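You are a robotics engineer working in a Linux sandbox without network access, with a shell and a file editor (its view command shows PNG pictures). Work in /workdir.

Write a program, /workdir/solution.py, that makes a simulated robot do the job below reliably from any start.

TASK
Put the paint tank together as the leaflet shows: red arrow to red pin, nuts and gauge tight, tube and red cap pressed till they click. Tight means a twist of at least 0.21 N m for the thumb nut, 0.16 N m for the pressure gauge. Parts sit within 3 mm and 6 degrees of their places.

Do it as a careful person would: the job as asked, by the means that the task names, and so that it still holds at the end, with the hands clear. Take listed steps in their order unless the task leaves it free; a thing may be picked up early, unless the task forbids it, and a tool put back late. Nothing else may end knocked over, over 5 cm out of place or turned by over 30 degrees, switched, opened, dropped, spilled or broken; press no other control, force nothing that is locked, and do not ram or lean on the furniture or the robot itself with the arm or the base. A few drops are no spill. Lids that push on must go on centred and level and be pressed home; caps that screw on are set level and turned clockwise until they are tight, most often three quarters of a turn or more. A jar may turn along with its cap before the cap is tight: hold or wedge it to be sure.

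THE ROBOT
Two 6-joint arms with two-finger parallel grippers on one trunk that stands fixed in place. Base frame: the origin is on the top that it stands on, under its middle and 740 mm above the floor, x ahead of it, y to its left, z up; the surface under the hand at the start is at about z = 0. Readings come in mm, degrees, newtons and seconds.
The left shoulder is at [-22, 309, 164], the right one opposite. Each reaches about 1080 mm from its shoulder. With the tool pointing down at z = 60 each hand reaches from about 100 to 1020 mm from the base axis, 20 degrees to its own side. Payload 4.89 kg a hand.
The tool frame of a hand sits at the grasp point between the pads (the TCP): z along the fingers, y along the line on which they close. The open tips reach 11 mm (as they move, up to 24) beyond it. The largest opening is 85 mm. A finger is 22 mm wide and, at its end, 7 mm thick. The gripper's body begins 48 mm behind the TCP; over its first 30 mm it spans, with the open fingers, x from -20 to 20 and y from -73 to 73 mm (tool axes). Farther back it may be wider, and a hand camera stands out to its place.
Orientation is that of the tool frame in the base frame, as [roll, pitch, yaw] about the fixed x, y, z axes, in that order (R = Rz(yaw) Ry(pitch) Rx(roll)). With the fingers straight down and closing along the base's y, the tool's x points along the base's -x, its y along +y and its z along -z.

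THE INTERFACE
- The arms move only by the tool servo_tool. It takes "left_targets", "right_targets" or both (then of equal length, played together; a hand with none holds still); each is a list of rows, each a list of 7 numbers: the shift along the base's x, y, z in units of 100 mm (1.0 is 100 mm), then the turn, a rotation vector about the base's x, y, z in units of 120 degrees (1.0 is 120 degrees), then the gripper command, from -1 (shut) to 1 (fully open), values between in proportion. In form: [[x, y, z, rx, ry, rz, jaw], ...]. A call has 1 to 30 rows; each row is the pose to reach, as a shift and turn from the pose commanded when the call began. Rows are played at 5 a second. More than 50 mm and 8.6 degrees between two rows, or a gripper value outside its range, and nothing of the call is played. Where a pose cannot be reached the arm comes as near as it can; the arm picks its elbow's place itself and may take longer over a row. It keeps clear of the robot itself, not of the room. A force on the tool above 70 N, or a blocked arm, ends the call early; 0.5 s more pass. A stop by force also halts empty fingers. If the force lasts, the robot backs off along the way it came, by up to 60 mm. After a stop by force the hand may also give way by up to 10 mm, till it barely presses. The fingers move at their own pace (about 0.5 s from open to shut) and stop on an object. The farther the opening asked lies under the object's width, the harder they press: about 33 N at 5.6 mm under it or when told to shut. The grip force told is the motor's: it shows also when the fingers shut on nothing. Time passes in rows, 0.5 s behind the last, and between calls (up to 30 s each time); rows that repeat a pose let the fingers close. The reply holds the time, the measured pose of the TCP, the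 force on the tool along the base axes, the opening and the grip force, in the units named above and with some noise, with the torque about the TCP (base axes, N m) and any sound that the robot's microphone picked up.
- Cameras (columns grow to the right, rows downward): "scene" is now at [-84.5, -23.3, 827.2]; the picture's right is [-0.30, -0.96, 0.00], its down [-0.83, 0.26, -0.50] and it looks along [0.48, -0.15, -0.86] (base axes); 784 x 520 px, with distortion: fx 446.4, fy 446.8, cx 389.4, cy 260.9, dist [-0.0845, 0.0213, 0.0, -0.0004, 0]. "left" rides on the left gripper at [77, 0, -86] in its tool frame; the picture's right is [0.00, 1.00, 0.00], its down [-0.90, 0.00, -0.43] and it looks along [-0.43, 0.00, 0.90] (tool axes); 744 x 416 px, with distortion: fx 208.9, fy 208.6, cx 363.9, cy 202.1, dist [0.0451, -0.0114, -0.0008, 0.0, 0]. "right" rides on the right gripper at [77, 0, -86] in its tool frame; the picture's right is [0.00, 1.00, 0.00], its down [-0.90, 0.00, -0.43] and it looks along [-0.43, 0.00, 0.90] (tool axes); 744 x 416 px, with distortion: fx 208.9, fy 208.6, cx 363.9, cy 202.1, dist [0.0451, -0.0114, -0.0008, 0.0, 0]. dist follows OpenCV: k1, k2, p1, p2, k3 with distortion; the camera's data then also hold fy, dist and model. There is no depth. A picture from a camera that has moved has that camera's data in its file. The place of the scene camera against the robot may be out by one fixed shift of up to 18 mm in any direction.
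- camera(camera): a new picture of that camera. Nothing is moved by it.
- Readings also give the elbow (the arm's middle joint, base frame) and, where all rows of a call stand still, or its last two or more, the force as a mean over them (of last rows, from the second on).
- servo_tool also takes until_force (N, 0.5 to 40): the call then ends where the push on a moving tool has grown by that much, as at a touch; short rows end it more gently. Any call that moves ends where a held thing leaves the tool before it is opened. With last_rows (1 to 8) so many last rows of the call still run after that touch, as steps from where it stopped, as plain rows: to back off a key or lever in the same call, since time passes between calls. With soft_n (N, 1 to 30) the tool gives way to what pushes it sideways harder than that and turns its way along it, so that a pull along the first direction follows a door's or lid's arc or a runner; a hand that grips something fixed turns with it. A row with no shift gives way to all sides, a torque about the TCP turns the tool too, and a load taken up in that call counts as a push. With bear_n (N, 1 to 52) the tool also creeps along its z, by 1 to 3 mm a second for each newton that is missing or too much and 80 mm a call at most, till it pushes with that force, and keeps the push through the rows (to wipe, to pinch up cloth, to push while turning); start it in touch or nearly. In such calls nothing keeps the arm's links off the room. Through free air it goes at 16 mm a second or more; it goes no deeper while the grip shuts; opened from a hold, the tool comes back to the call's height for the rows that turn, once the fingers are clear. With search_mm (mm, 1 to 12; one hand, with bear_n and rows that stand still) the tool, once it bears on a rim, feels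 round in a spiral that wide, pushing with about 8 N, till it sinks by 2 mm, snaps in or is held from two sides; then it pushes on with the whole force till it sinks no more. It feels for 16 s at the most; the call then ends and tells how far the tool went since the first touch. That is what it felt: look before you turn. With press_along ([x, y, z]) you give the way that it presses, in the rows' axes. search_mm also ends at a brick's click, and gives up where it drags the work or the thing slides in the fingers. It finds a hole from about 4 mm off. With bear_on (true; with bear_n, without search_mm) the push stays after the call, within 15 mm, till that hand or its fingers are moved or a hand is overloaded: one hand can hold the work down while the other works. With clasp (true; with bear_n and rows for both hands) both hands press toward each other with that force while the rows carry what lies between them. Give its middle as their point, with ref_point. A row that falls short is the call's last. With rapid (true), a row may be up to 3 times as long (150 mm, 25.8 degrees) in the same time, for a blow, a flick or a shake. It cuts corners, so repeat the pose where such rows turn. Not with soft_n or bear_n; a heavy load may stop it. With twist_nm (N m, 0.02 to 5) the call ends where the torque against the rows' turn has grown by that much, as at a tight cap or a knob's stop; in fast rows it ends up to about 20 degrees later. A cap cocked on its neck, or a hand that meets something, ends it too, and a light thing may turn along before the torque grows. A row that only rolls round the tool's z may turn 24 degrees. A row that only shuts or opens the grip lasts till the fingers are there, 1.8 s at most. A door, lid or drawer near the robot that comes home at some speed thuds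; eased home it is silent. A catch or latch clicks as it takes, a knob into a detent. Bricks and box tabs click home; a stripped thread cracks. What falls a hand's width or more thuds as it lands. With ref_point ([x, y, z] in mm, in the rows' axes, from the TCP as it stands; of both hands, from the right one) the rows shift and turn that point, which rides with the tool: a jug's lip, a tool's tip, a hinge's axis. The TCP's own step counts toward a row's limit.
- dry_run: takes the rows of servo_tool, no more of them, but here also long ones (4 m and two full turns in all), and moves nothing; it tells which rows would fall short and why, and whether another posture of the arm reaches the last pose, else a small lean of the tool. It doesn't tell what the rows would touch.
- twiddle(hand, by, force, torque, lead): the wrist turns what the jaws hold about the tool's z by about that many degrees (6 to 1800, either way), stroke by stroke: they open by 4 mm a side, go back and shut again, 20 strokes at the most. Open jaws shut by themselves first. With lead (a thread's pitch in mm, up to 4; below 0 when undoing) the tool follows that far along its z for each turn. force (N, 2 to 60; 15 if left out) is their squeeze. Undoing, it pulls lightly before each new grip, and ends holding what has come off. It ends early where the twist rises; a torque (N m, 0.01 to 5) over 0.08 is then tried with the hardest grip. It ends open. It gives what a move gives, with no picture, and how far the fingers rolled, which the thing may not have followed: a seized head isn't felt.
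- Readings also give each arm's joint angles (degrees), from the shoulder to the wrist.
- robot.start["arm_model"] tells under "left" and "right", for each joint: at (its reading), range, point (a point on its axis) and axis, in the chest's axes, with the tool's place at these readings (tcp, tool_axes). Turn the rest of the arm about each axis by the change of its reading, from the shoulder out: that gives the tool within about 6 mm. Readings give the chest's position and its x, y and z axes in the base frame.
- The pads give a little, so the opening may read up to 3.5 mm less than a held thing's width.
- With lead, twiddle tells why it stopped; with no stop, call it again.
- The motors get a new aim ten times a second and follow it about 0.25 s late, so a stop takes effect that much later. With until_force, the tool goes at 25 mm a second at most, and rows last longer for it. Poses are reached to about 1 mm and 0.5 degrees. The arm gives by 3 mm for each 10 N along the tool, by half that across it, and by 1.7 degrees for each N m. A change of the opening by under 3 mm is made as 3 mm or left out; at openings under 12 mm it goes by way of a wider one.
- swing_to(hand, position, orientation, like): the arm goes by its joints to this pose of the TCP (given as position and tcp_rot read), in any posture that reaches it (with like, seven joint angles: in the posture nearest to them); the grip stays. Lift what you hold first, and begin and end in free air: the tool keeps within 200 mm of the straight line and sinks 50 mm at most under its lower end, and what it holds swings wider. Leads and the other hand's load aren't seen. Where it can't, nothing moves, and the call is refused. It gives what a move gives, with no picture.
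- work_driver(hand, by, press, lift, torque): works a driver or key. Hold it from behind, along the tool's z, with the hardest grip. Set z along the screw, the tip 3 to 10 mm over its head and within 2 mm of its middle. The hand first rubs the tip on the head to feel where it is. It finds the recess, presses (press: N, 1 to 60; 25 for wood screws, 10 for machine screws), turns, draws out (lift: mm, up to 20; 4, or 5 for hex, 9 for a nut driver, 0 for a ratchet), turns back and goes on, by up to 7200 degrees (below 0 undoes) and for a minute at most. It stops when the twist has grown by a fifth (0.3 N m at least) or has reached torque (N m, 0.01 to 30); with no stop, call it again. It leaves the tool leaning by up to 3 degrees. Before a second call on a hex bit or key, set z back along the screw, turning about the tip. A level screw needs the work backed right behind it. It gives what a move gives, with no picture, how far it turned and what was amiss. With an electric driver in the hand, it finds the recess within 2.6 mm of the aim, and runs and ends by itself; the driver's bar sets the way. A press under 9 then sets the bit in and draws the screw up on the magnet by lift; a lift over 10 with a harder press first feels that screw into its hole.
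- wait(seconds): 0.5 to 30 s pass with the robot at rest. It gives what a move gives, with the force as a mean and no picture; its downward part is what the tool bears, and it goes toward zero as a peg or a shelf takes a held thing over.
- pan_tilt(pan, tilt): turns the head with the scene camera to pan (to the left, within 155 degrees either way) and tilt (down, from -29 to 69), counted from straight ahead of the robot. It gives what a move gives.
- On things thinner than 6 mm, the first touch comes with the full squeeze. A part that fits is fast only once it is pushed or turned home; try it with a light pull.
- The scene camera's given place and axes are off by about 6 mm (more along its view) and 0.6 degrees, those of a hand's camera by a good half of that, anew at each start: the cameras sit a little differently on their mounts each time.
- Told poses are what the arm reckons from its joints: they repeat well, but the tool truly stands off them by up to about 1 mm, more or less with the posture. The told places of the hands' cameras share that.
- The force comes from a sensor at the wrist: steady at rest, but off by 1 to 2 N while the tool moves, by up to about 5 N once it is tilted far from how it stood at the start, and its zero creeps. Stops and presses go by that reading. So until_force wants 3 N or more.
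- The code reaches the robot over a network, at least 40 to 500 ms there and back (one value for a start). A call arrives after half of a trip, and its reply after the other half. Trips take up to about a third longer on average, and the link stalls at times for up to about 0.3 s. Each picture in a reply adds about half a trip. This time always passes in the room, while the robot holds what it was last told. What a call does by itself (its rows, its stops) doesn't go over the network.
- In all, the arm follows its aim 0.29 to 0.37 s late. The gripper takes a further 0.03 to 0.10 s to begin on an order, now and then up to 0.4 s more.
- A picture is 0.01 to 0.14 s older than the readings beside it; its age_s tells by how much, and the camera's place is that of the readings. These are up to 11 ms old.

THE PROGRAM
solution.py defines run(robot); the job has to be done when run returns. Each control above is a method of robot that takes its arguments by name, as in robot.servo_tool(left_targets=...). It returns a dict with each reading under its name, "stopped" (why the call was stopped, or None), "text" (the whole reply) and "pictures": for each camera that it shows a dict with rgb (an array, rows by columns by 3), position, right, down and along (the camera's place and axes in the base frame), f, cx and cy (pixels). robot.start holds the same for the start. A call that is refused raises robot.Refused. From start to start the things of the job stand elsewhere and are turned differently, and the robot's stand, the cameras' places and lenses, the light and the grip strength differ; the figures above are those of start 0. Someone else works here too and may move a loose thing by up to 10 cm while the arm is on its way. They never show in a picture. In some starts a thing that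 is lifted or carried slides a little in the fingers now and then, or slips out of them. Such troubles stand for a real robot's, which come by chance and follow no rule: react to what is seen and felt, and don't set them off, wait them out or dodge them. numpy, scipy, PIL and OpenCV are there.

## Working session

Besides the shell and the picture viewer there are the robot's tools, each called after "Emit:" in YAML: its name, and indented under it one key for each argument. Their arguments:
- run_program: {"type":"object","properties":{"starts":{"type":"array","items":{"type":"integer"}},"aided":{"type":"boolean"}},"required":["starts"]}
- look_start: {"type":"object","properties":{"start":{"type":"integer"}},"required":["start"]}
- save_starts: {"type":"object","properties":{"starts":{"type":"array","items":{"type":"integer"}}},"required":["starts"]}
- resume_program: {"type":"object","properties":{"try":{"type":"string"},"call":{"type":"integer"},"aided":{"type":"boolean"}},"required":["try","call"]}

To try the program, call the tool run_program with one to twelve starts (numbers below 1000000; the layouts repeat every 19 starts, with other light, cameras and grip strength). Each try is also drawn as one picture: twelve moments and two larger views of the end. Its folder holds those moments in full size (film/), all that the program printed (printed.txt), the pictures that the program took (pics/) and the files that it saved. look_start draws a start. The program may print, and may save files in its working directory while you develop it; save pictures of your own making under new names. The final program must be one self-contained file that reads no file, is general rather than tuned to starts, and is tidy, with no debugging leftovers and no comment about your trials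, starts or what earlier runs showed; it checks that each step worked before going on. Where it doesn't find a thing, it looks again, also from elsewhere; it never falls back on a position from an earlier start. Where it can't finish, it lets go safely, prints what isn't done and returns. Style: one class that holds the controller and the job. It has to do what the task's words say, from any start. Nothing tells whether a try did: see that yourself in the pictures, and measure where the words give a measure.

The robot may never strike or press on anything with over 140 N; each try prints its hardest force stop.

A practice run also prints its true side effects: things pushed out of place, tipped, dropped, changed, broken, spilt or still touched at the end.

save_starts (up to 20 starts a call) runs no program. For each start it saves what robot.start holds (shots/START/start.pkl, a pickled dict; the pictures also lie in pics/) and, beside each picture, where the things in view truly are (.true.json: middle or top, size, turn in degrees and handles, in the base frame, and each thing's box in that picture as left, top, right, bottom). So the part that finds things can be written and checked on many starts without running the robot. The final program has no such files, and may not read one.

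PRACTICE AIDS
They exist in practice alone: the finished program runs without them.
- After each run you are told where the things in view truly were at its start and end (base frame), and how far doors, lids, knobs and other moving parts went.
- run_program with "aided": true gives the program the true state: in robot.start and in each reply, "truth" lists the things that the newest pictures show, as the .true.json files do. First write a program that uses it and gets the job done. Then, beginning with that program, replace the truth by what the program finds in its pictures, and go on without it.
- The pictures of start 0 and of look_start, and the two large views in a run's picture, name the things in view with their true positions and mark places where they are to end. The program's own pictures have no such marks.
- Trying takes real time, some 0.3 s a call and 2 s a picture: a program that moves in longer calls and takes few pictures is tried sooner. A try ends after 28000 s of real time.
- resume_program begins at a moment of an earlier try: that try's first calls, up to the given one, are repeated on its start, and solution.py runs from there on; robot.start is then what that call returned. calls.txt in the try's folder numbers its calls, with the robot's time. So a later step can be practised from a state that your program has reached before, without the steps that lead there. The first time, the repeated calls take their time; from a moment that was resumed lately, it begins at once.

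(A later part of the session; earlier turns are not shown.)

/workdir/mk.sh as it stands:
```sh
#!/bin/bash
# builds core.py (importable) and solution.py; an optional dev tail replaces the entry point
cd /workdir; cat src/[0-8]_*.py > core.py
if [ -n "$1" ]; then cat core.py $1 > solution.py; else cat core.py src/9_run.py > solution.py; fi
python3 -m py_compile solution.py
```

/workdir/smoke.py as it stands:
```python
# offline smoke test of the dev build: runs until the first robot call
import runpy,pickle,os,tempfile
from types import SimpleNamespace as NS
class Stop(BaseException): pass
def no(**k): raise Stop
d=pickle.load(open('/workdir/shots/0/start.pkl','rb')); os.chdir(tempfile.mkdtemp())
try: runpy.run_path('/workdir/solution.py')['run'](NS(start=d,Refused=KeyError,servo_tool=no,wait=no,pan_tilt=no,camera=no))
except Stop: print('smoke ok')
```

```bash
cd /workdir && cat src/4_survey.py
```

```text
    # ------------------------------------------------------------------ finding the things

    def find_wall(self, views):
        """The y of the side wall, where the grey top meets the warmer wall on the tank's right."""
        x, y = np.meshgrid(np.arange(150, 700, 12.0), self.tank.place[1] - np.arange(150, 700, 3.0))
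        points = np.dstack([x, y, 0 * x])
        score = sum(self.contrast(view, "warm", points, np.array([0, 7.0, 0])).mean(1)
                    for view in views)
        return y[np.argmax(score), 0] if score.max() > 0.35 else None

    def find_leaflet(self, views):
        """The leaflet on its sloping stand behind the tank, by the edges of the white sheet."""
        half, share = LEAFLET_WIDTH / 2, np.linspace(0.03, 0.9, 10)[:, None]
        flank = share * (LEAFLET_DEPTH, 0, LEAFLET_HEIGHT)
        points = np.vstack([np.linspace((0, -half + 8, 3), (0, half - 8, 3), 24),
                            flank + (0, half, 3), flank + (0, -half, 3)])
        gaps = np.repeat([(-1.0, 0, 0), (0, 1, 0), (0, -1, 0)], (24, 10, 10), 0)
        best = np.array([self.tank.place[0] + 230, self.tank.place[1], 0.0])
        for spans, steps in (((130, 200, 6), (8, 10, 3)), ((10, 12, 3), (2, 2, 1))):
            poses = best + np.stack(np.meshgrid(*(np.arange(-a, a + 1, b) for a, b
                                                  in zip(spans, steps))), -1).reshape(-1, 3)
            axes = np.swapaxes(spin("z", poses[:, 2:]), 1, 2)
            moved = (poses * (1, 1, 0))[:, None] + points @ axes
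            score = sum(self.contrast(view, "light", moved, gaps @ axes * max(steps[0], 4)).mean(1)
                        for view in views)
            best = poses[np.argmax(score)]
        return Thing("leaflet", best * (1, 1, 0), best[2]) if score.max() > 0.5 else None

    def search(self, kind, views, middle, span, behind=()):
        """The places where views agree that a thing of a kind stands, the surest first."""
        sightings = [(place, score) for view in views
                     for place, score in self.scan(view, RINGS[kind], middle, span, behind)
                     if score > LEAST_SCORE[kind] and self.on_table(place)]
        places = []
        while sightings:
            votes = [sum(s for q, s in sightings if apart(p, q) < 10) for p, _ in sightings]
            best = sightings[np.argmax(votes)][0]
            places.append(np.mean([q for q, _ in sightings if apart(best, q) < 10], 0))
            sightings = [(q, s) for q, s in sightings if apart(best, q) >= 10]
        return places

    def on_table(self, place):
        """Whether a place lies on the free part of the top."""
        return (min(apart(place, base) for base in (*self.base.values(), (0, 0))) > 80
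                and (self.wall is None or place[1] > self.wall)
                and (self.leaflet is None or self.leaflet_gap(place * (1, 1, 0)) > 0))

    def find_mark(self, views, place, out, z):
        """The angle round a place at which a red mark shows, or None."""
        angles = np.arange(0, 360, 1.0)
        redness = np.zeros(len(angles))
        for view in views:
            pixels = self.project(view, place + polar(out, angles[:, None], z))
            red = (self.sample(view.red, pixels) - self.sample(view.warm, pixels)).mean(1)
            red = np.convolve(np.r_[red[-1], red, red[0]], np.ones(3) / 3, "valid")
            redness += np.maximum(red - np.median(red), 0) * self.sample(view.free, pixels).min(1)
        if redness.max() < 0.25:
            return None
        near = (np.abs(wrap(angles - angles[np.argmax(redness)])) < 16) & (redness > redness.max() / 2)
        return bearing(polar(redness[near], angles[near]).sum(0))

    def measure(self, item, views, guesses, slack):
        """A thing's pose near the guess that the views bear out best, or None if there is none."""
        behind = [other for other in self.things + [self.held] if other not in (item, None)
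                  and (item.kind, other.kind) != ("liner", "tank") and item is not self.held]
        best, most = None, 0.55
        for guess in guesses:
            pose, support = self.fit(views, DETAILS[item.kind], guess, slack, behind)
            if support > most and apart(pose, guess) < max(8, 2.5 * slack[0]):
                best, most = pose, support + 0.02
        return best

    def locate(self, item, views, span):
        """Finds a standing thing again within a span of where it was; true if it shows."""
        mark = {"tank": (BOLT_CIRCLE, np.linspace(FLANGE_Z, PIN_Z, 6)),
                "cover": (ARROW_CIRCLE + np.linspace(-5, 5, 5), PLATE)}.get(item.kind)
        others = [other for other in self.things if other.kind == item.kind and other is not item]
        guesses = [item.pose]
        for place in self.search(item.kind, views, item.place, span)[:4]:
            yaw = self.find_mark(views, place, *mark) if mark else item.yaw
            if yaw is not None and all(apart(place, other.place) > 15 for other in others):
                guesses.insert(-1, (*place, yaw, *item.tilt))
        slack = PLAY[item.kind] if item.tilt.any() else (3, 3, 0, 2 * bool(mark), 0, 0)
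        pose = self.measure(item, views, guesses, slack)
        if pose is not None:
            item.pose = pose
            self.place_block()
        return pose is not None

    def place_block(self):
        """Puts the block that holds the gauge and the tube where those two are."""
        gauge, tube = self.loose("gauge"), self.loose("tube")
        if gauge and tube and abs(apart(gauge[0].place, tube[0].place) - BLOCK_PITCH) < 10:
            self.block.yaw = bearing(tube[0].place - gauge[0].place)
        if tube:
            self.block.place = tube[0].place * (1, 1, 0) - polar(BLOCK_PITCH / 2, self.block.yaw)

    def loose(self, kind):
        return [item for item in self.things if item.kind == kind and item.spot is None]

    def fitted(self, kind):
        return [item for item in self.things if item.kind == kind and item.spot is not None]

    def on_tank(self, spot, z):
        return self.tank.place + polar(spot[0], self.tank.yaw + spot[1], z)

    def follow_tank(self, views, span=20):
        """Finds the tank again, by its cover once that is on; true if it shows."""
        guide = (self.fitted("cover") or [self.tank])[0]
        if not self.locate(guide, views, span):
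            return False
        self.tank.place, self.tank.yaw = guide.place * (1, 1, 0), guide.yaw
        for item in self.things:
            if item.spot is not None:
                item.place, item.yaw = self.on_tank(item.spot, item.place[2]), guide.yaw
        return True

    def look_from(self, point, yaw):
        """A picture from the clear pose that is nearest to the one wished for."""
        steps = (0, -40, 40, -90, 90)
        options = np.array([(x, y, z, turn) for x in steps for y in steps for z in (0, 60)
                            for turn in (0, -15, 15, -30, 30)])
        points = point + options[:, :3]
        axes = np.array([tool_axes(yaw + turn) for turn in options[:, 3]])
        room = self.clearance(self.solve(points, axes))
        best = np.argmax(np.minimum(room, 20) - 0.1 * np.linalg.norm(options, axis=1))
        if room[best] < 5:
            raise Setback("the arm has no room for a look")
        self.travel(points[best], axes[best])
        return self.look()

    def tour(self, stray=0.0):
        """Pictures of the whole top, from above the tank and from both of its sides.

        The poses are scattered by a share of their usual spacing, to see behind things.
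        """
        side = -150 if self.wall is None else self.wall - self.tank.place[1] + 220
        self.set_fingers(OPEN)
        views = []
        for x, y, z, yaw in ((45, 0, 260, 0), (100, 150, 340, 0), (0, 25, 400, 90),
                             (-60, 230, 340, 180), (-45, 0, 260, 180), (0, side, 340, 180),
                             (0, -25, 400, -90), (130, side, 340, 0)):
            off = stray * self.chance.uniform(-1, 1, 4) * (90, 70, 0, 45)
            try:
                views.append(self.look_from(self.tank.place + (x, y, z) + off[:3], yaw + off[3]))
            except Setback as trouble:
                print(f"a view is left out: {trouble}")
        return views

    def park(self):
        """Takes the hand up and out of the way."""
        inward = 0 if self.hand == "left" else 130
        self.travel(self.base[self.hand] * (1, 1, 0) + (330, inward, 450), tool_axes(0))

    def calibrate(self, views):
        """Finds how the hand's camera sits on its mount, from views of the tank at several yaws."""
        self.mount[self.hand] = np.zeros(6)
        marks = [(view, self.project(view, place + FLANGE_Z * UP)) for view in views
                 for place in self.search("tank", [view], self.tank.place, 40)[:1]]
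        if len(marks) < 3:
            raise Setback("the hand's camera doesn't see the tank")

        def misses(values):
            self.mount[self.hand] = values[2:]
            return np.concatenate([self.project(view, np.r_[values[:2], FLANGE_Z]) - pixel
                                   for view, pixel in marks] + [values[2:5] / 4, values[5:] / 0.5])

        rough = least_squares(misses, np.r_[self.tank.place[:2], np.zeros(6)], loss="soft_l1").x
        self.mount[self.hand], self.tank.place = rough[2:], np.r_[rough[:2], 0]
        pin = self.find_mark(views, self.tank.place, BOLT_CIRCLE, np.linspace(FLANGE_Z, PIN_Z, 6))
        if pin is None:
            raise Setback("the red pin is not to be seen")
        pose, support = self.fit(views, DETAILS["tank"], (*self.tank.place, pin, 0, 0),
                                 (5, 5, 0, 3, 0, 0), mount=self.hand)
        if support < 0.5:
            raise Setback("the views of the tank disagree")
        self.tank.place, self.tank.yaw = pose[:3], pose[3]

    def seated(self, item, views):
        """The pose of a part in its seat, or None if the views don't show it there."""
        seat = SEATS[item.kind]
        guesses = [(*self.on_tank(item.spot, z), self.tank.yaw, 0, 0) for z in {seat.rest, seat.home}]
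        if item.kind == "gasket":
            guesses += [(*place, 0, 0, 0) for z in (COLLAR_Z, PIN_Z)
                        for place in self.search("gasket", views, self.on_tank(item.spot, z), 40)[:1]]
        return self.measure(item, views, guesses, PLAY.get(item.kind, (0.3, 0.3, 4, 0, 0, 0)))

    def take_stock(self, views):
        """Finds all parts that are still to be fitted; the one in turn may be in its seat."""
        kind, spot, _ = self.steps[0]
        self.things = [self.tank] + [item for item in self.things if item.spot is not None
                                     and (item.kind, item.spot) != (kind, spot)]
        item = Thing(kind, self.on_tank(spot, SEATS[kind].rest), self.tank.yaw, spot)
        if self.seated(item, views) is not None:
            self.things.append(item)
        for kind in ("liner", "cover", "gasket", "tube", "gauge", "nut", "cap"):
            missing = len({step.spot for step in STEPS if step.kind == kind}) - len(self.fitted(kind))
            middle = np.array([*self.tank.place[:2], REST.get(kind, 0.0)])
            for place in self.search(kind, views, middle, 420, self.things) if missing else ():
                item = Thing(kind, place)
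                if len(self.loose(kind)) < missing and self.locate(item, views, 12):
                    self.things.append(item)
        self.place_block()
        self.things.append(self.block)

    def overview(self):
        """Finds the tank, the wall and the leaflet roughly, turning the head if need be."""
        views = [self.view(*named) for named in self.robot.start["pictures"].items()]
        for pan in (None, -35, 0, -60, 30):
            if pan is not None:
                self.call("pan_tilt", pan=pan, tilt=55)
                views.append(self.look("scene"))
            for place in self.search("tank", views, np.array([400.0, -100, 0]), 550)[:1]:
                self.tank = Thing("tank", place)
                self.things = [self.tank]
                self.wall, self.leaflet = self.find_wall(views), self.find_leaflet(views)
            if self.wall is not None and self.leaflet is not None:
                return
        if self.tank is None:
            raise Setback("the tank is not to be seen")

    def survey(self, stray):
        """Finds the tank and the room round it, sets up the hand's camera, and takes stock."""
        self.overview()
        self.hand = "left"
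        self.park()
        self.hand = "right"
        views = self.tour(stray)
        self.calibrate(views)
        self.wall = self.find_wall(views) or self.wall
        self.leaflet = self.find_leaflet(views) or self.leaflet
        self.take_stock(views)
```

```bash
cd /workdir && cat src/5_handle.py
```

```text
    # ------------------------------------------------------------------ handling a part

    @staticmethod
    def holds(item):
        """The ways to hold a part, each with what it costs.

        A hold is the tool's pose in the part's frame, and whether the tool comes along its own axis.
        """
        kind, grip = item.kind, GRIPS[item.kind]
        for lean in range(-grip.lean, grip.lean + 1, 5):
            slant = np.radians(abs(lean))
            corner = (tip_reach(grip.width) - grip.depth) * np.cos(slant) + 11 * np.sin(slant)
            contact = np.array([grip.out, 0, max(grip.height, corner + 2)])
            hides_tip = kind == "tube" and lean < -15
            cost = 0.06 * abs(lean) + 0.05 * max(lean, 0) + 3 * hides_tip
            for yaw in (90, -90) if grip.out or kind == "cover" else (90,):
                axes = spin("y", 3 * (kind == "liner")) @ tool_axes(yaw, lean)
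                point = contact - grip.depth * axes[:, 2]
                yield cost, (point, axes, False)
                if abs(lean) > 15 and kind not in REST:
                    yield cost + 0.2, (point, axes, True)

    def approach(self, item, hold, pose, stops, opening):
        """The merit of the best way to hold a part that has a pose, and the part's yaw for it.

        The stops are distances along the way there.
        """
        yaw, rounds = pose[3], (np.arange(0, 360, 4.0), np.arange(-3.0, 4.0))
        for changes in [np.zeros(1)] if item.kind == "cover" else rounds:
            turns = stance([*pose[:3], yaw, *pose[4:]]) @ spin("z", changes[:, None])
            points, axes = pose[:3] + turns @ hold[0], turns @ hold[1]
            way = -axes[:, :, 2] if hold[2] else UP
            postures = np.vstack([self.solve(points + stop * way, axes) for stop in stops])
            room = self.clearance(postures, opening, item).reshape(len(stops), -1).min(0)
            roll = postures[:len(changes), 5]
            merit = np.interp(room, (-999, 0, 6, 25), (-2500, 0, 6.3, 7.25))
            merit -= 0.003 * np.nan_to_num(np.abs(roll) + 0.3 * np.abs(roll - self.posture()[5]))
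            for shunned in self.shunned:
                merit -= 2.5 * (np.linalg.norm(turn_between(shunned, axes), axis=1) < 25)
            yaw += changes[np.argmax(merit)]
        return merit.max(), yaw

    def seat_approach(self, item, hold, spot):
        """The same for a part's seat, which lies at a radius and an angle on the tank."""
        seat = SEATS[item.kind]
        low = {"liner": 40, "gasket": 128}.get(item.kind, max(seat.rest + 8, seat.lowest))
        pose = np.r_[self.on_tank(spot, low), self.tank.yaw, LEVEL]
        return self.approach(item, (*hold[:2], False), pose, (0, seat.rim + SEAT_HOVER - low),
                             GRIPS[item.kind].opening)

    def choose_hold(self, item, spot):
        """The hold that suits both where a part lies and where it goes: merit, hold and yaw."""
        best = -np.inf, None, None
        for cost, hold in sorted(self.holds(item), key=lambda option: option[0]):
            if best[0] > 7 - cost:
                break
            merit, yaw = self.approach(item, hold, item.pose, (0, HOVER / 2, HOVER),
                                       GRIPS[item.kind].opening)
            if merit - cost > best[0]:
                merit = min(merit, self.seat_approach(item, hold, spot)[0])
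            if merit - cost > best[0]:
                best = merit - cost, hold, yaw
        return best

    def pick(self, item, spot):
        """Takes up a part, after a last look at it from close by."""
        self.set_fingers(GRIPS[item.kind].opening)
        for _ in range(3):
            planned = item.place
            _, hold, yaw = self.choose_hold(item, spot)
            point, axes = tool_pose(hold, item.place, yaw, item.tilt)
            way = -axes[:, 2] if hold[2] else UP
            self.travel(point + HOVER * way, axes)
            self.way_out = way
            if not self.locate(item, [self.look()], 40):
                raise Setback(f"the {item.kind} is not where it was")
            if apart(item.place, planned) < 4:
                break
        if item.kind != "cover":
            item.yaw = yaw
        self.reach(item, *tool_pose(hold, item.place, item.yaw, item.tilt))
        self.set_fingers(0)
        if not self.grips(item):
            raise Setback(f"the fingers missed the {item.kind}")
        self.things.remove(item)
        self.held, self.source = item, item.place
        self.note_hold(item.pose)
        self.regard(self.look(), [item.pose], PLAY.get(item.kind, (3, 3, 0, 0, 0, 0)))
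        self.rise()
        if item.kind in WIDE:
            self.check_slide(self.look())

    def reach(self, item, point, axes):
        """Goes from the hover to a pose at a part, gently."""
        self.move(point + (HOVER - 10) * self.way_out, axes, step=8)
        arrived = any(self.move(point, axes, step=5, until_force=8) for _ in range(2))
        if not arrived or np.linalg.norm(self.pose()[0] - point) > 2.5:
            raise Setback(f"the hand doesn't get to the {item.kind}")

    def note_hold(self, pose):
        """Notes where the tool is on the held part, which has a pose."""
        point, axes = self.pose()
        offset = point - pose[:3]
        if not GRIPS[self.held.kind].out:
            offset -= axes[:, 1] * ((offset - GRIPS[self.held.kind].height * stance(pose)[:, 2]) @ axes[:, 1])
        self.hold = offset @ stance(pose), stance(pose).T @ axes

    def held_pose(self):
        """The pose of the held part, by the tool's pose and the hold."""
        point, axes = self.pose()
        own = axes @ self.hold[1].T
        tilt = tilt_of(own[:, 2])
        yaw = bearing(stance([0, 0, 0, 0, *tilt]).T @ own[:, 0])
        self.held.pose = np.r_[point - own @ self.hold[0], yaw, tilt]
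        return self.held.pose

    def regard(self, view, guesses, slack):
        """Measures how the part sits in the fingers."""
        pose = self.measure(self.held, [view], guesses, slack)
        if pose is not None:
            self.note_hold(pose)
        self.held_pose()

    def check_slide(self, view):
        """Measures how far the part has slid down in the fingers, if it is large enough to tell."""
        pose = self.held_pose()
        if self.held.kind not in SMALL:
            self.regard(view, [pose - (0, 0, slide, 0, 0, 0) for slide in (0, 4, 8, 12)],
                        PLAY.get(self.held.kind, (0, 0, 3, 0, 0, 0)))

    def check_tip(self, view):
        """Measures how the tube hangs, by where its tip shows against the bare cover."""
        tip = self.held_pose()[:3]
        sight = tip - view.origin
        if np.hypot(*sight[:2]) < 45:
            return
        bare = self.on_tank((45, 180), COVER_Z + PLATE)
        self.travel(self.pose()[0] + bare + sight * 65 / sight[2] - tip, self.heading)
        view = self.look()
        self.check_slide(view)
        pose = self.held_pose()
        head = pose[:3] + GRIPS["tube"].height * stance(pose)[:, 2]
        steps = np.arange(-15, 15, 0.3)
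        tips = pose[:3] + np.stack(np.meshgrid(steps, steps, [0.0]), -1).reshape(-1, 1, 3)

        def step_up(angles, shares):
            outward = polar(1, bearing(-sight) + np.array(angles))
            middles = tips + np.array(shares)[:, None] * (head - tips)
            outer, inner = (self.sample(view.light, self.project(view, middles + r * outward))
                            for r in (ROD_RADIUS + 1.3, ROD_RADIUS - 1.3))
            return (outer - inner).mean(1)

        end = step_up((-30, 0, 30), (0, 0, 0))
        flanks = [step_up([side] * 3, (0.05, 0.15, 0.3)) for side in (-90, 90)]
        score = np.min([end, *flanks], 0).clip(0) * np.sum([end, *flanks], 0)
        tip = tips[np.argmax(score), 0]
        if score.max() > 0.06:
            self.note_hold(np.r_[tip, pose[3], tilt_of(head - tip)])

    def sight_tank(self, axes):
        """Finds the tank from where the held part doesn't hide it; best with the tool as given."""
        sides = [(40, 190, 150), (40, -190, 150), (40, 210, 230), (40, -210, 230)]
        ahead = [] if self.held.kind in WIDE else [(46, 0, 182), (46, 0, 240), (90, 0, 300)]
        poses = [(self.tank.place + COVER_Z * UP - turn @ axes @ offset, turn @ axes)
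                 for turn in spin("z", np.c_[[0, 30, -30, 60, -60, 90, -90]]) for offset in ahead + sides]
        points, frames = map(np.array, zip(*poses))
        for i in np.flatnonzero(self.clearance(self.solve(points, frames)) > 5)[:5]:
            self.travel(points[i], frames[i])
            view = self.look()
            self.check_slide(view)
            if self.follow_tank([view], 130):
                return view
        raise Setback("the tank is not to be seen")

    def bring(self, spot):
        """Carries the held part over its seat, measured afresh; gives the part's yaw there."""
        item = self.held
        for _ in range(3):
            planned = self.on_tank(spot, 0)
            yaw = self.seat_approach(item, self.hold, spot)[1]
            view = self.sight_tank(tool_pose(self.hold, planned, yaw)[1])
            if apart(planned, self.on_tank(spot, 0)) < 6:
                break
        yaw = self.tank.yaw if item.kind == "cover" else yaw
        if item.kind == "tube":
            self.check_tip(view)
        self.travel(*tool_pose(self.hold, self.on_tank(spot, SEATS[item.kind].rim + SEAT_HOVER), yaw))
        return yaw

    def insert(self, spot, yaw):
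        """Lowers the held part into its seat, and tries close by where it meets the rim."""
        kind, seat = self.held.kind, SEATS[self.held.kind]
        aim = self.on_tank(spot, 0) - polar(LINER_SWING * (kind == "liner"), yaw)
        first = self.chance.uniform(0, 60)
        for nudge in [np.zeros(3), *polar(1.1, first + np.arange(0, 360, 60)),
                      *polar(2.2, first + np.arange(30, 360, 60))]:
            if kind not in SMALL:
                self.check_slide(self.look())
            self.move(*tool_pose(self.hold, aim + nudge + UP * (seat.rim + 4), yaw), step=5, until_force=4)
            point, axes = tool_pose(self.hold, aim + nudge + UP * seat.lowest, yaw)
            point[2] = max(point[2], COLLAR_Z + 2 + np.abs(axes[2]) @ (11, 7, tip_reach(0)))
            self.move(point, axes, step=2, until_force=4)
            if self.feel_in(seat) if kind in SMALL else self.held_pose()[2] < seat.entered:
                return
            self.shift(UP * max(seat.rim + 6 - self.held_pose()[2], 6), step=12)
        raise Setback(f"the {kind} doesn't go into its seat")

    def feel_in(self, seat):
        """Feels a small part into its seat; true if that then holds it from both sides."""
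        still = np.zeros((5, 3))
        self.play(still, still, bear_n=6, press_along=[0, 0, -1])
        if self.held_pose()[2] > seat.entered:
            self.play(still, still, bear_n=6, press_along=[0, 0, -1], search_mm=3.5)
        if self.snapped:
            return True
        across, pushes = self.pose()[1][:, 1], []
        for step in (1.5 * UP, 1.8 * across, -3.6 * across, 1.8 * across):
            self.shift(step)
            pushes.append(self.reading("ft_force") @ across)
        self.probe_log = pushes
        return pushes[2] - pushes[1] > 5

    def release(self):
        """Lets go of the held part and lifts the hand off it."""
        item, self.held = self.held, None
        self.things.append(item)
        self.set_fingers(GRIPS[item.kind].opening)
        self.rise()

    def put_back(self):
        """Sets the held part down where it was taken from."""
        item = self.held
        if not item:
            return
        pose = np.r_[self.source, item.yaw, LEVEL]
        yaw = self.approach(item, (*self.hold[:2], False), pose, (0, HOVER), self.width())[1]
        self.travel(*tool_pose(self.hold, self.source + HOVER * UP, yaw))
        self.move(*tool_pose(self.hold, self.source, yaw), step=3, until_force=4)
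        self.held_pose()
        self.release()
```

```bash
cd /workdir && cat src/6_job.py
```

```text
    # ------------------------------------------------------------------ the steps

    def inspect(self, item, reach, opening):
        """Looks at a fitted part from straight above and gives its pose.

        The hand is left over it so that it can come down to a reach above the part's foot.
        """
        hold = (UP * reach, tool_axes(90), False)
        for _ in range(3):
            yaw = self.approach(item, hold, item.pose, (0, HOVER), opening)[1]
            self.travel(*tool_pose(hold, item.place + HOVER * UP, yaw))
            view = self.look()
            self.follow_tank([view])
            pose = self.seated(item, [view])
            if pose is not None:
                return pose
            self.shunned.append(self.heading)
        raise Setback(f"the {item.kind} is not to be seen in its seat")

    def settle(self, item):
        """Makes sure that a wide part lies level in the middle of its seat."""
        spot = item.spot
        for attempt in range(4):
            self.set_fingers(OPEN)
            pose = self.inspect(item, 200 - item.place[2], OPEN)
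            top = pose[:3] + item.bulk[0][-1] * stance(pose)[:, 2]
            off, high = apart(top, self.tank.place), pose[2] - SEATS[item.kind].home
            if item.kind == "liner":
                if off < 1.4 + 0.3 * attempt and high < 5:
                    return
                self.centre_liner(top)
            elif off < 2.5 and high < 2 and np.hypot(*pose[4:]) < 1.6:
                return
            else:
                item.pose, item.spot = pose, None
                self.install(item.kind, spot)
        raise Setback(f"the {item.kind} doesn't lie well in its seat")

    def centre_liner(self, middle):
        """Pushes the liner to the tank's middle with the shut fingertips, low on its inside."""
        toward = bearing(self.tank.place - middle)
        self.set_fingers(0)
        options = [(toward + turn, tool_axes(toward + turn + half, lean))
                   for turn in (0, 15, -15, 30, -30) for half, lean in ((180, -20), (0, 20))]
        for toward, axes in options:
            corner = tip_reach(0) * axes[:, 2] + spin("z", toward) @ spin("y", -20) @ (11, 0, 0)
            point = self.tank.place + polar(LINER_WALL, toward, 78) - corner
            before = point - polar(10, toward)
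            ends = np.array([point, before + 70 * UP])
            if self.clearance(self.solve(ends, np.array([axes] * 2)), 0, self.fitted("liner")[0])[1] > 5:
                break
        self.travel(before + 70 * UP, axes)
        if self.move(before, axes, step=5, until_force=4):
            self.move(point, axes, step=1, until_force=4)
            self.move(before, axes, step=5)
        self.rise()

    def screw(self, item, rounds):
        """Turns a part down its thread in rounds of 900 degrees; true once it is tight."""
        grip, seat, (lead, torque) = GRIPS[item.kind], SEATS[item.kind], THREADS[item.kind]
        reach, tight = grip.height + grip.depth + 2, False
        self.set_fingers(grip.opening)
        place = self.inspect(item, reach, grip.opening)[:3]
        place[2] = np.clip(place[2], seat.home, seat.rest)
        self.reach(item, place + UP * reach, self.pose()[1])
        for _ in range(rounds):
            self.call("twiddle", hand=self.hand, by=900, force=20, torque=torque, lead=lead)
            tight = "rose to the torque" in self.reply["text"]
            if tight or self.pose()[0][2] < seat.home + reach - 3:
                break
        self.set_fingers(grip.opening)
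        self.rise()
        return tight

    def run_down(self, item):
        """Turns a nut down until it is about a turn short of the cover."""
        self.screw(item, 2)
        item.place[2] = SEATS[item.kind].home + 1.5

    def tighten(self, item):
        """Turns a part tight, and makes sure that it is tight at the bottom of its thread."""
        grip, seat = GRIPS[item.kind], SEATS[item.kind]
        if not self.screw(item, 4):
            raise Setback(f"the {item.kind} is not tight")
        if self.inspect(item, grip.height + grip.depth, grip.opening)[2] > (seat.home + seat.rest) / 2:
            raise Setback(f"the {item.kind} has jammed on its way down")
        item.place[2] = seat.home

    def press(self, item):
        """Presses a part with the shut fingertips until it clicks."""
        reach = item.bulk[-1][-1] + tip_reach(0)
        place = self.inspect(item, reach, 0)[:3]
        if self.snapped:
            return
        self.set_fingers(0)
        self.move(place + UP * (reach + 8), self.pose()[1], step=5, until_force=4)
        self.shift(-16 * UP, step=2, until_force=4)
        for _ in range(14):
            if self.snapped or self.reading("ft_force")[2] > 55:
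                break
            self.shift(-2 * UP)
        self.rise()
        if not self.snapped:
            raise Setback(f"the {item.kind} doesn't click")
        item.place[2] = SEATS[item.kind].home

    def install(self, kind, spot):
        """Fetches a part and sets it into its seat."""
        if not self.held:
            if not self.loose(kind):
                raise Setback(f"no {kind} is to be seen")
            self.pick(max(self.loose(kind), key=lambda item: self.choose_hold(item, spot)[0]), spot)
        item, self.snapped = self.held, False
        self.insert(spot, self.bring(spot))
        self.release()
        item.spot, item.pose = spot, np.r_[self.on_tank(spot, SEATS[kind].rest), self.tank.yaw, LEVEL]
        return item

    def do_step(self, kind, spot, finish):
        """One step of the leaflet, from wherever an earlier attempt has left it."""
        there = [item for item in self.fitted(kind) if item.spot == spot]
        getattr(self, finish)(there[0] if there else self.install(kind, spot))

    def get_clear(self):
        """Takes the hand back from where a setback has left it."""
        if not self.held:
            self.set_fingers(min(self.width() + 12, OPEN))
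        self.rise()

    def recover(self, stray):
        """Gets the hand clear and looks at everything anew; a part from the block stays in it."""
        self.get_clear()
        if self.held and self.held.kind not in REST:
            self.put_back()
        if not self.held:
            views = self.tour(stray)
            self.follow_tank(views, 130)
            self.take_stock(views)

    def attempt_step(self, attempt):
        """An attempt at the step in turn, from a fresh look if it isn't the first."""
        stray = min(attempt / 2, 1)
        if self.block not in self.things:
            self.survey(stray)
        elif attempt:
            self.recover(stray * (attempt > 1))
        self.do_step(*self.steps[0])

    def work(self):
        """Takes the leaflet's steps in their order, then clears the hand away."""
        attempt = 0
        while self.steps and attempt < ATTEMPTS:
            try:
                self.attempt_step(attempt)
                self.steps.pop(0)
                attempt, self.shunned = 0, []
            except Setback as trouble:
                print(f"setback: {trouble}")
                self.shunned.append(self.heading)
                attempt += 1
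        if self.steps:
            print("not done:", ", ".join(f"{step.kind} ({step.finish})" for step in self.steps))
        for action in (self.rise, self.put_back, self.park) if self.tank else ():
            try:
                action()
            except Setback as trouble:
                print(f"setback: {trouble}")
```

```bash
cd /workdir && cat tail_quick.py tail_dev.py devlog.py brief.py src/9_run.py
```

```text
def run(robot):
    import sys; sys.path.insert(0,'/workdir'); import devlog
    J=PaintTankJob(robot)
    J.run_down=lambda item: J.inspect(item, GRIPS[item.kind].height+GRIPS[item.kind].depth, GRIPS[item.kind].opening)
    J.tighten=lambda item: item.kind=='gauge' and J.run_down(item)
    devlog.instrument(J,robot)
    J.work()

def run(robot):
    import sys; sys.path.insert(0,'/workdir'); import devlog
    J=PaintTankJob(robot)
    devlog.instrument(J,robot)
    J.work()
wrap=lambda d:(d+180)%360-180
import pickle, os, time, traceback, copy, cv2, numpy as np
def instrument(job, robot, trace=('pick','bring','insert','release','inspect','run_down','tighten','put_back','press','recover','sight_tank','take_stock','regard','locate','check_tip','centre_liner','feel_in')):
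    """saves every view with its readings, for offline work, and prints a trace"""
    np.set_printoptions(precision=1,suppress=True,linewidth=220)
    os.makedirs('views',exist_ok=True); n=[0]; old=job.view; calls=[0]
    log=open('log.txt','w')
    def say(*a): print(*a,file=log,flush=True)
    job.say=say
    def state(): return copy.deepcopy({k:([tuple(x) for x in v] if k=='steps' else v if k not in('things','tank','block','leaflet','held') else None) for k,v in vars(job).items() if not callable(v) and k not in('robot','reply')})
    def th(t): return t and dict(vars(t))
    def view(camera,picture):
        v=old(camera,picture)
        r={k:x for k,x in job.reply.items() if k not in('pictures','arm_model')}
        p={k:x for k,x in picture.items() if k!='rgb'}; p['png']=cv2.imencode('.png',picture['rgb'])[1]
        who=[f.name for f in traceback.extract_stack() if f.filename.endswith('solution.py')]
        pickle.dump(dict(camera=camera,picture=p,reply=r,state=state(),who=who,things=[th(t) for t in job.things],held=th(job.held),leaflet=th(job.leaflet),truth=last.get('truth'),call=calls[0]),open('views/%03d.pkl'%n[0],'wb')); v.n=n[0]
        t=last.get('truth'); t=t.get('things',[]) if isinstance(t,dict) else t or []
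        k=job.held.kind if job.held else job.steps[0][0] if job.steps else 'tank'
        say('      view',n[0],'call',calls[0],who[-3:-1],[(x['name'][-5:],x['centre'][:2],x['foot_top_z'][0],x['yaw'],x['tilt']) for x in t if 'paint tank' in x['name'] or (k in x['name'] and (k!='nut' or np.hypot(*(np.array(x['centre'][:2])-r['right_position'][:2]))<60))])
        n[0]+=1
        return v
    last={}
    class Wrap:
        def __getattr__(s,a):
            f=getattr(robot,a)
            if a in('start','Refused'): return f
            def g(**k):
                r=f(**k); calls[0]+=1
                if a=='camera': last['truth']=r.get('truth'); return r
                extra=[l[:150] for l in r['text'].split('\n') if l and not l.startswith(('left_','right_','left joints','right joints','chest','head','time_s','hardest press','stops so far'))]
                if extra: say('      call',calls[0],a,r['time_s'],r['right_position'],'F',r['right_ft_force'],'w',r['right_grip_width'],[e.replace('the force on the tool changed by as much as was asked','TOUCH').split('; the commanded')[0] for e in extra])
                return r
            return g
    job.robot=Wrap(); job.view=view
    def hook(name):
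        f=getattr(job,name)
        def g(*a,**k):
            tag=[getattr(x,'kind',x) for x in a if type(x) in (tuple,str,float,int) or hasattr(x,'kind')]
            h0=job.held and job.held_pose()
            if name not in('regard','locate','release','sight_tank','bring','feel_in'): say('%s %s call %d t %.0f'%(name,tag,calls[0],job.reply['time_s']))
            try: r=f(*a,**k)
            except Exception as e: say('   !!',name,repr(e)); raise
            if name=='regard': say('   regard',h0[:3],'->',wrap(job.held_pose()-h0))
            if name=='locate' and len(a[1])==1: say('   locate',a[0].kind,r,a[0].place,round(a[0].yaw,1))
            if name=='inspect': say('   inspect',r,'off',None if r is None else np.array(r[:2])-job.on_tank(a[0].spot,0)[:2])
            if name=='pick': say('   hold lean %.0f'%np.degrees(np.arcsin(-job.hold[1][2,0])),'w',job.width(),job.posture())
            if name=='insert': say('   foot',job.held_pose(),job.reading('ft_force'))
            if name=='feel_in': say('   felt',r,np.array(getattr(job,'probe_log',0)),'z %.1f'%job.held_pose()[2])
            if name=='check_tip': say('   tip',getattr(job,'tip_log',None))
            if name=='take_stock': say('  ',[(t.kind,*t.place[:2].round().astype(int).tolist()) for t in job.things])
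            return r
        setattr(job,name,g)
    for name in trace:
        if hasattr(job,name): hook(name)
    pickle.dump({k:x for k,x in robot.start.items() if k!='pictures'},open('views/start.pkl','wb'))
import sys,re
# brief.py run...: one line per part
for run in sys.argv[1:]:
    print('==',run); line=''; n=0
    for l in open(f'/workdir/runs/{run}/log.txt'):
        l=re.sub(r'np.float64|\'| +(?= )','',l.strip())
        if l.startswith('pick'): print(line); line=l.split(',')[0][6:]+' '+l.split(']')[-1].replace(' call ','c').split(' t')[0]
        elif l.startswith('hold'): line+=' lean'+l.split()[2]+' w'+l.split()[4]
        elif l.startswith('regard'):
            d=[float(x) for x in l.split('->')[1].strip(' []').split()]
            if max(map(abs,d[:3]))>1.2 or max(map(abs,d[4:]))>1: line+=' R(%s)'%' '.join('%.1f'%x for x in d[:3]+(d[4:] if max(map(abs,d[4:]))>1 else []))
        elif l.startswith('felt'): line+=' '+l
        elif l.startswith('tip') and 'None' not in l: line+=' '+re.sub(r'(\.\d\d)\d+',r'\1',l).replace('array','')
        elif l.startswith('centre_liner'): line+=' CENTRE'
        elif l.startswith('put_back'): line+=' BACK'
        elif l.startswith('tighten [nut'): print(line); line='  tighten'
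        elif 'TOUCH' in l: line+='.'
        elif l.startswith('foot'): line+=' foot'+l.split('[')[1].split()[2]
        elif l.startswith('inspect') and ' off ' in l: line+=' z%s off%s'%(l.split('[')[1].split()[2],l.split('off')[1])
        elif l.startswith('!!') and l.split()[1] in('pick','bring','insert','inspect','press','run_down','tighten','put_back','recover'): line+=' !!'+l.split('Setback')[-1][:45]
        elif l.startswith('locate') and 'False' in l: line+=' [no %s]'%l.split()[1]
        elif l.startswith('call') and ('heard' in l or 'leant' in l or 'limit' in l): line+=' <%s c%s>'%(re.search(r'heard: \w+|\w+ leant|limit at \d+',l).group(0),l.split()[1])
        elif l.startswith('call') and 'twiddle' in l: line+=' tw'+''.join(re.findall(r'rolled: (\d+)',l))+('T' if 'rose to' in l else '')
    print(line)

def run(robot):
    PaintTankJob(robot).work()
```

```bash
cd /workdir && ./mk.sh tail_quick.py && python smoke.py; cat off.py t_tipped.py tail_drop.py
```

```text
smoke ok
import pickle, json, numpy as np, cv2
from types import SimpleNamespace as NS
from PIL import Image
import core
from core import *
def job(s):
    d=pickle.load(open(f'shots/{s}/start.pkl','rb')); return PaintTankJob(NS(start=d,Refused=Exception))
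def truth(s):
    th={}
    for c in ['scene','left','right']:
        for t in json.load(open(f'shots/{s}/pics/000_{c}.true.json'))['things']: th[(t['name'],tuple(t['centre']))]=t
    return list(th.values())
import glob
def mk(d):
    if d is None: return None
    t=Thing(d['kind'],d['place'],d['yaw']); vars(t).update(d); return t
def restore(J,d):
    J.reply=d['reply']; vars(J).update(copy.deepcopy(d['state'])); J.things=[mk(copy.deepcopy(t)) for t in d['things']]; J.held=mk(copy.deepcopy(d['held'])); J.leaflet=mk(d['leaflet'])
    J.tank=next((t for t in J.things if t.kind=='tank'),None); J.block=next((t for t in J.things if t.kind=='block'),Thing('block',(0,0,0)))
import copy
def load(run,which=None,mount=True):
    J=PaintTankJob(NS(start=pickle.load(open(f'{run}/views/start.pkl','rb')),Refused=Exception)); V=[]
    for i,f in enumerate(sorted(glob.glob(f'{run}/views/[0-9]*.pkl'))):
        if which is not None and i not in which: continue
        d=pickle.load(open(f,'rb')); p=d['picture']; p['rgb']=cv2.imdecode(p['png'],1)
        J.reply=d['reply']
        if mount and 'state' in d: restore(J,d)
        v=J.view(d['camera'],p); v.rgb=p['rgb']; v.d=d; v.n=i; V.append(v)
    return J,V
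def raw(run,which,cols=2):
    J,V=load(run,which); sheet([cv2.putText(v.rgb.copy(),str(v.n),(5,20),0,.7,(0,255,0),2) for v in V],cols)
def things(V):
    out={}
    for v in V:
        t=v.d['truth']
        for x in (t.get('things',[]) if isinstance(t,dict) else t or []): out[(x['name'],tuple(x['centre']))]=x
    return list(out.values())
def draw(J,v,rings,pose,zoom=3,half=None,reach=1.5):
    pose=np.array(pose,float); c=J.project(v,pose[:3]+UP*rings[0].top)
    P=[J.project(v,pose[:3]+J.outline(r,(v.origin-pose[:3])@stance(pose))[0]@stance(pose).T) for r in rings]
    half=half or int(np.abs(np.vstack(P)-c).max()+10); zoom=330/(2*half)
    M=np.array([[zoom,0,165-zoom*c[0]],[0,zoom,165-zoom*c[1]]])
    im=cv2.warpAffine((255*(v.rgb/255.)**.7).astype(np.uint8),M,(330,330),flags=cv2.INTER_CUBIC)
    for u in np.vstack(P):
        cv2.circle(im,tuple(np.round((M@[*u,1])*16).astype(int).tolist()),12,(0,255,0),-1,cv2.LINE_AA,4)
    cv2.putText(im,str(getattr(v,'n','')),(3,14),0,.5,(0,255,255))
    return im
def sheet(ims,cols=6,out='pics/a.png'):
    ims=ims+[ims[0]*0]*(-len(ims)%cols)
    Image.fromarray(np.vstack([np.hstack(ims[i:i+cols]) for i in range(0,len(ims),cols)])).save(out)
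def from_pic(J,run,n,width):
    """a view from a run's plain picture; the readings are rebuilt from the camera's place"""
    d=json.load(open(f'runs/{run}/pics/{n:03d}_right.json')); d['rgb']=np.array(Image.open(f'runs/{run}/pics/{n:03d}_right.png').convert('RGB'))
    C=np.array([d['right'],d['down'],d['along']]).T; T=np.array([[0,1,0],[-.9006,0,-.4347],[-.4347,0,.9006]]).T
    R=Rotation.from_matrix(C@np.linalg.inv(T)).as_matrix(); p=d['position']-R@[77,0,-86]
    J.reply=dict(J.reply); J.reply.update({'right_position':p,'right_tcp_rot':Rotation.from_matrix(R).as_euler('xyz',degrees=True),'right_joint angles':np.insert(J.solve(p[None],R[None])[0],2,0),'right_grip_width':width})
    v=J.view('right',d); v.rgb=d['rgb']; v.n=n; return v
from t_liner import *
def tour_views(run):
    n=len(glob.glob(f'{run}/views/[0-9]*.pkl')); J,V=load(run,range(n-8,n)); return J,V
def crop(J,v,c,mm,size=230):
    c=np.array(c,float); u=J.project(v,c); s=size/(2*mm*v.focal[0]/((c-v.origin)@v.axes[:,2]))
    M=np.array([[s,0,size/2-s*u[0]],[0,s,size/2-s*u[1]]])
    return cv2.warpAffine((255*(v.rgb/255.)**.7).astype(np.uint8),M,(size,size),flags=cv2.INTER_CUBIC),M
if __name__=='__main__':
    ims=[]
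    for run in ('runs/028_start40','runs/028_start45'):
        J,V=tour_views(run)
        for t in things(V):
            if t['tilt']>5 and any(k in t['name'] for k in GRIPS):
                print(run,t); ims+=[crop(J,v,t['centre'],max(t['size'])*.75+8)[0] for v in V]
    sheet(ims,8)

def run(robot):
    import sys; sys.path.insert(0,'/workdir'); import devlog
    J=PaintTankJob(robot)
    devlog.instrument(J,robot)
    J.survey(0)
    rng=np.random.default_rng(int(J.tank.place[1]**2*1000))
    free=[p for p in (J.tank.place+polar(r,a) for r in (190,260) for a in (100,130,70,-100,-130,-70,160)) if J.on_table(p) and p[0]>170 and p[1]>J.wall+120]
    for kind,lean in (('nut',50),('nut',-70),('nut',0),('cap',55),('gauge',0),('tube',10),('liner',30)):
        try:
            item=[t for t in J.loose(kind) if not hasattr(t,'done')][0]; item.done=1
            J.pick(item,(0,0))
            spot=max(free,key=lambda p:min(apart(p,t.place)-t.bulk[0][2] for t in J.things))
            pose=np.r_[spot+UP*rng.uniform(70,130),0,polar(lean,rng.uniform(0,360))[:2]]
            yaw=J.approach(item,(*J.hold[:2],False),pose,(0,20),J.width())[1]
            J.travel(*tool_pose(J.hold,pose[:3],yaw,pose[4:]))
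            item.pose=np.r_[spot,0,0,0]; J.release()
        except Setback as e: print(kind,e); J.get_clear(); J.put_back()
    J.tour(0)
    J.park()
```

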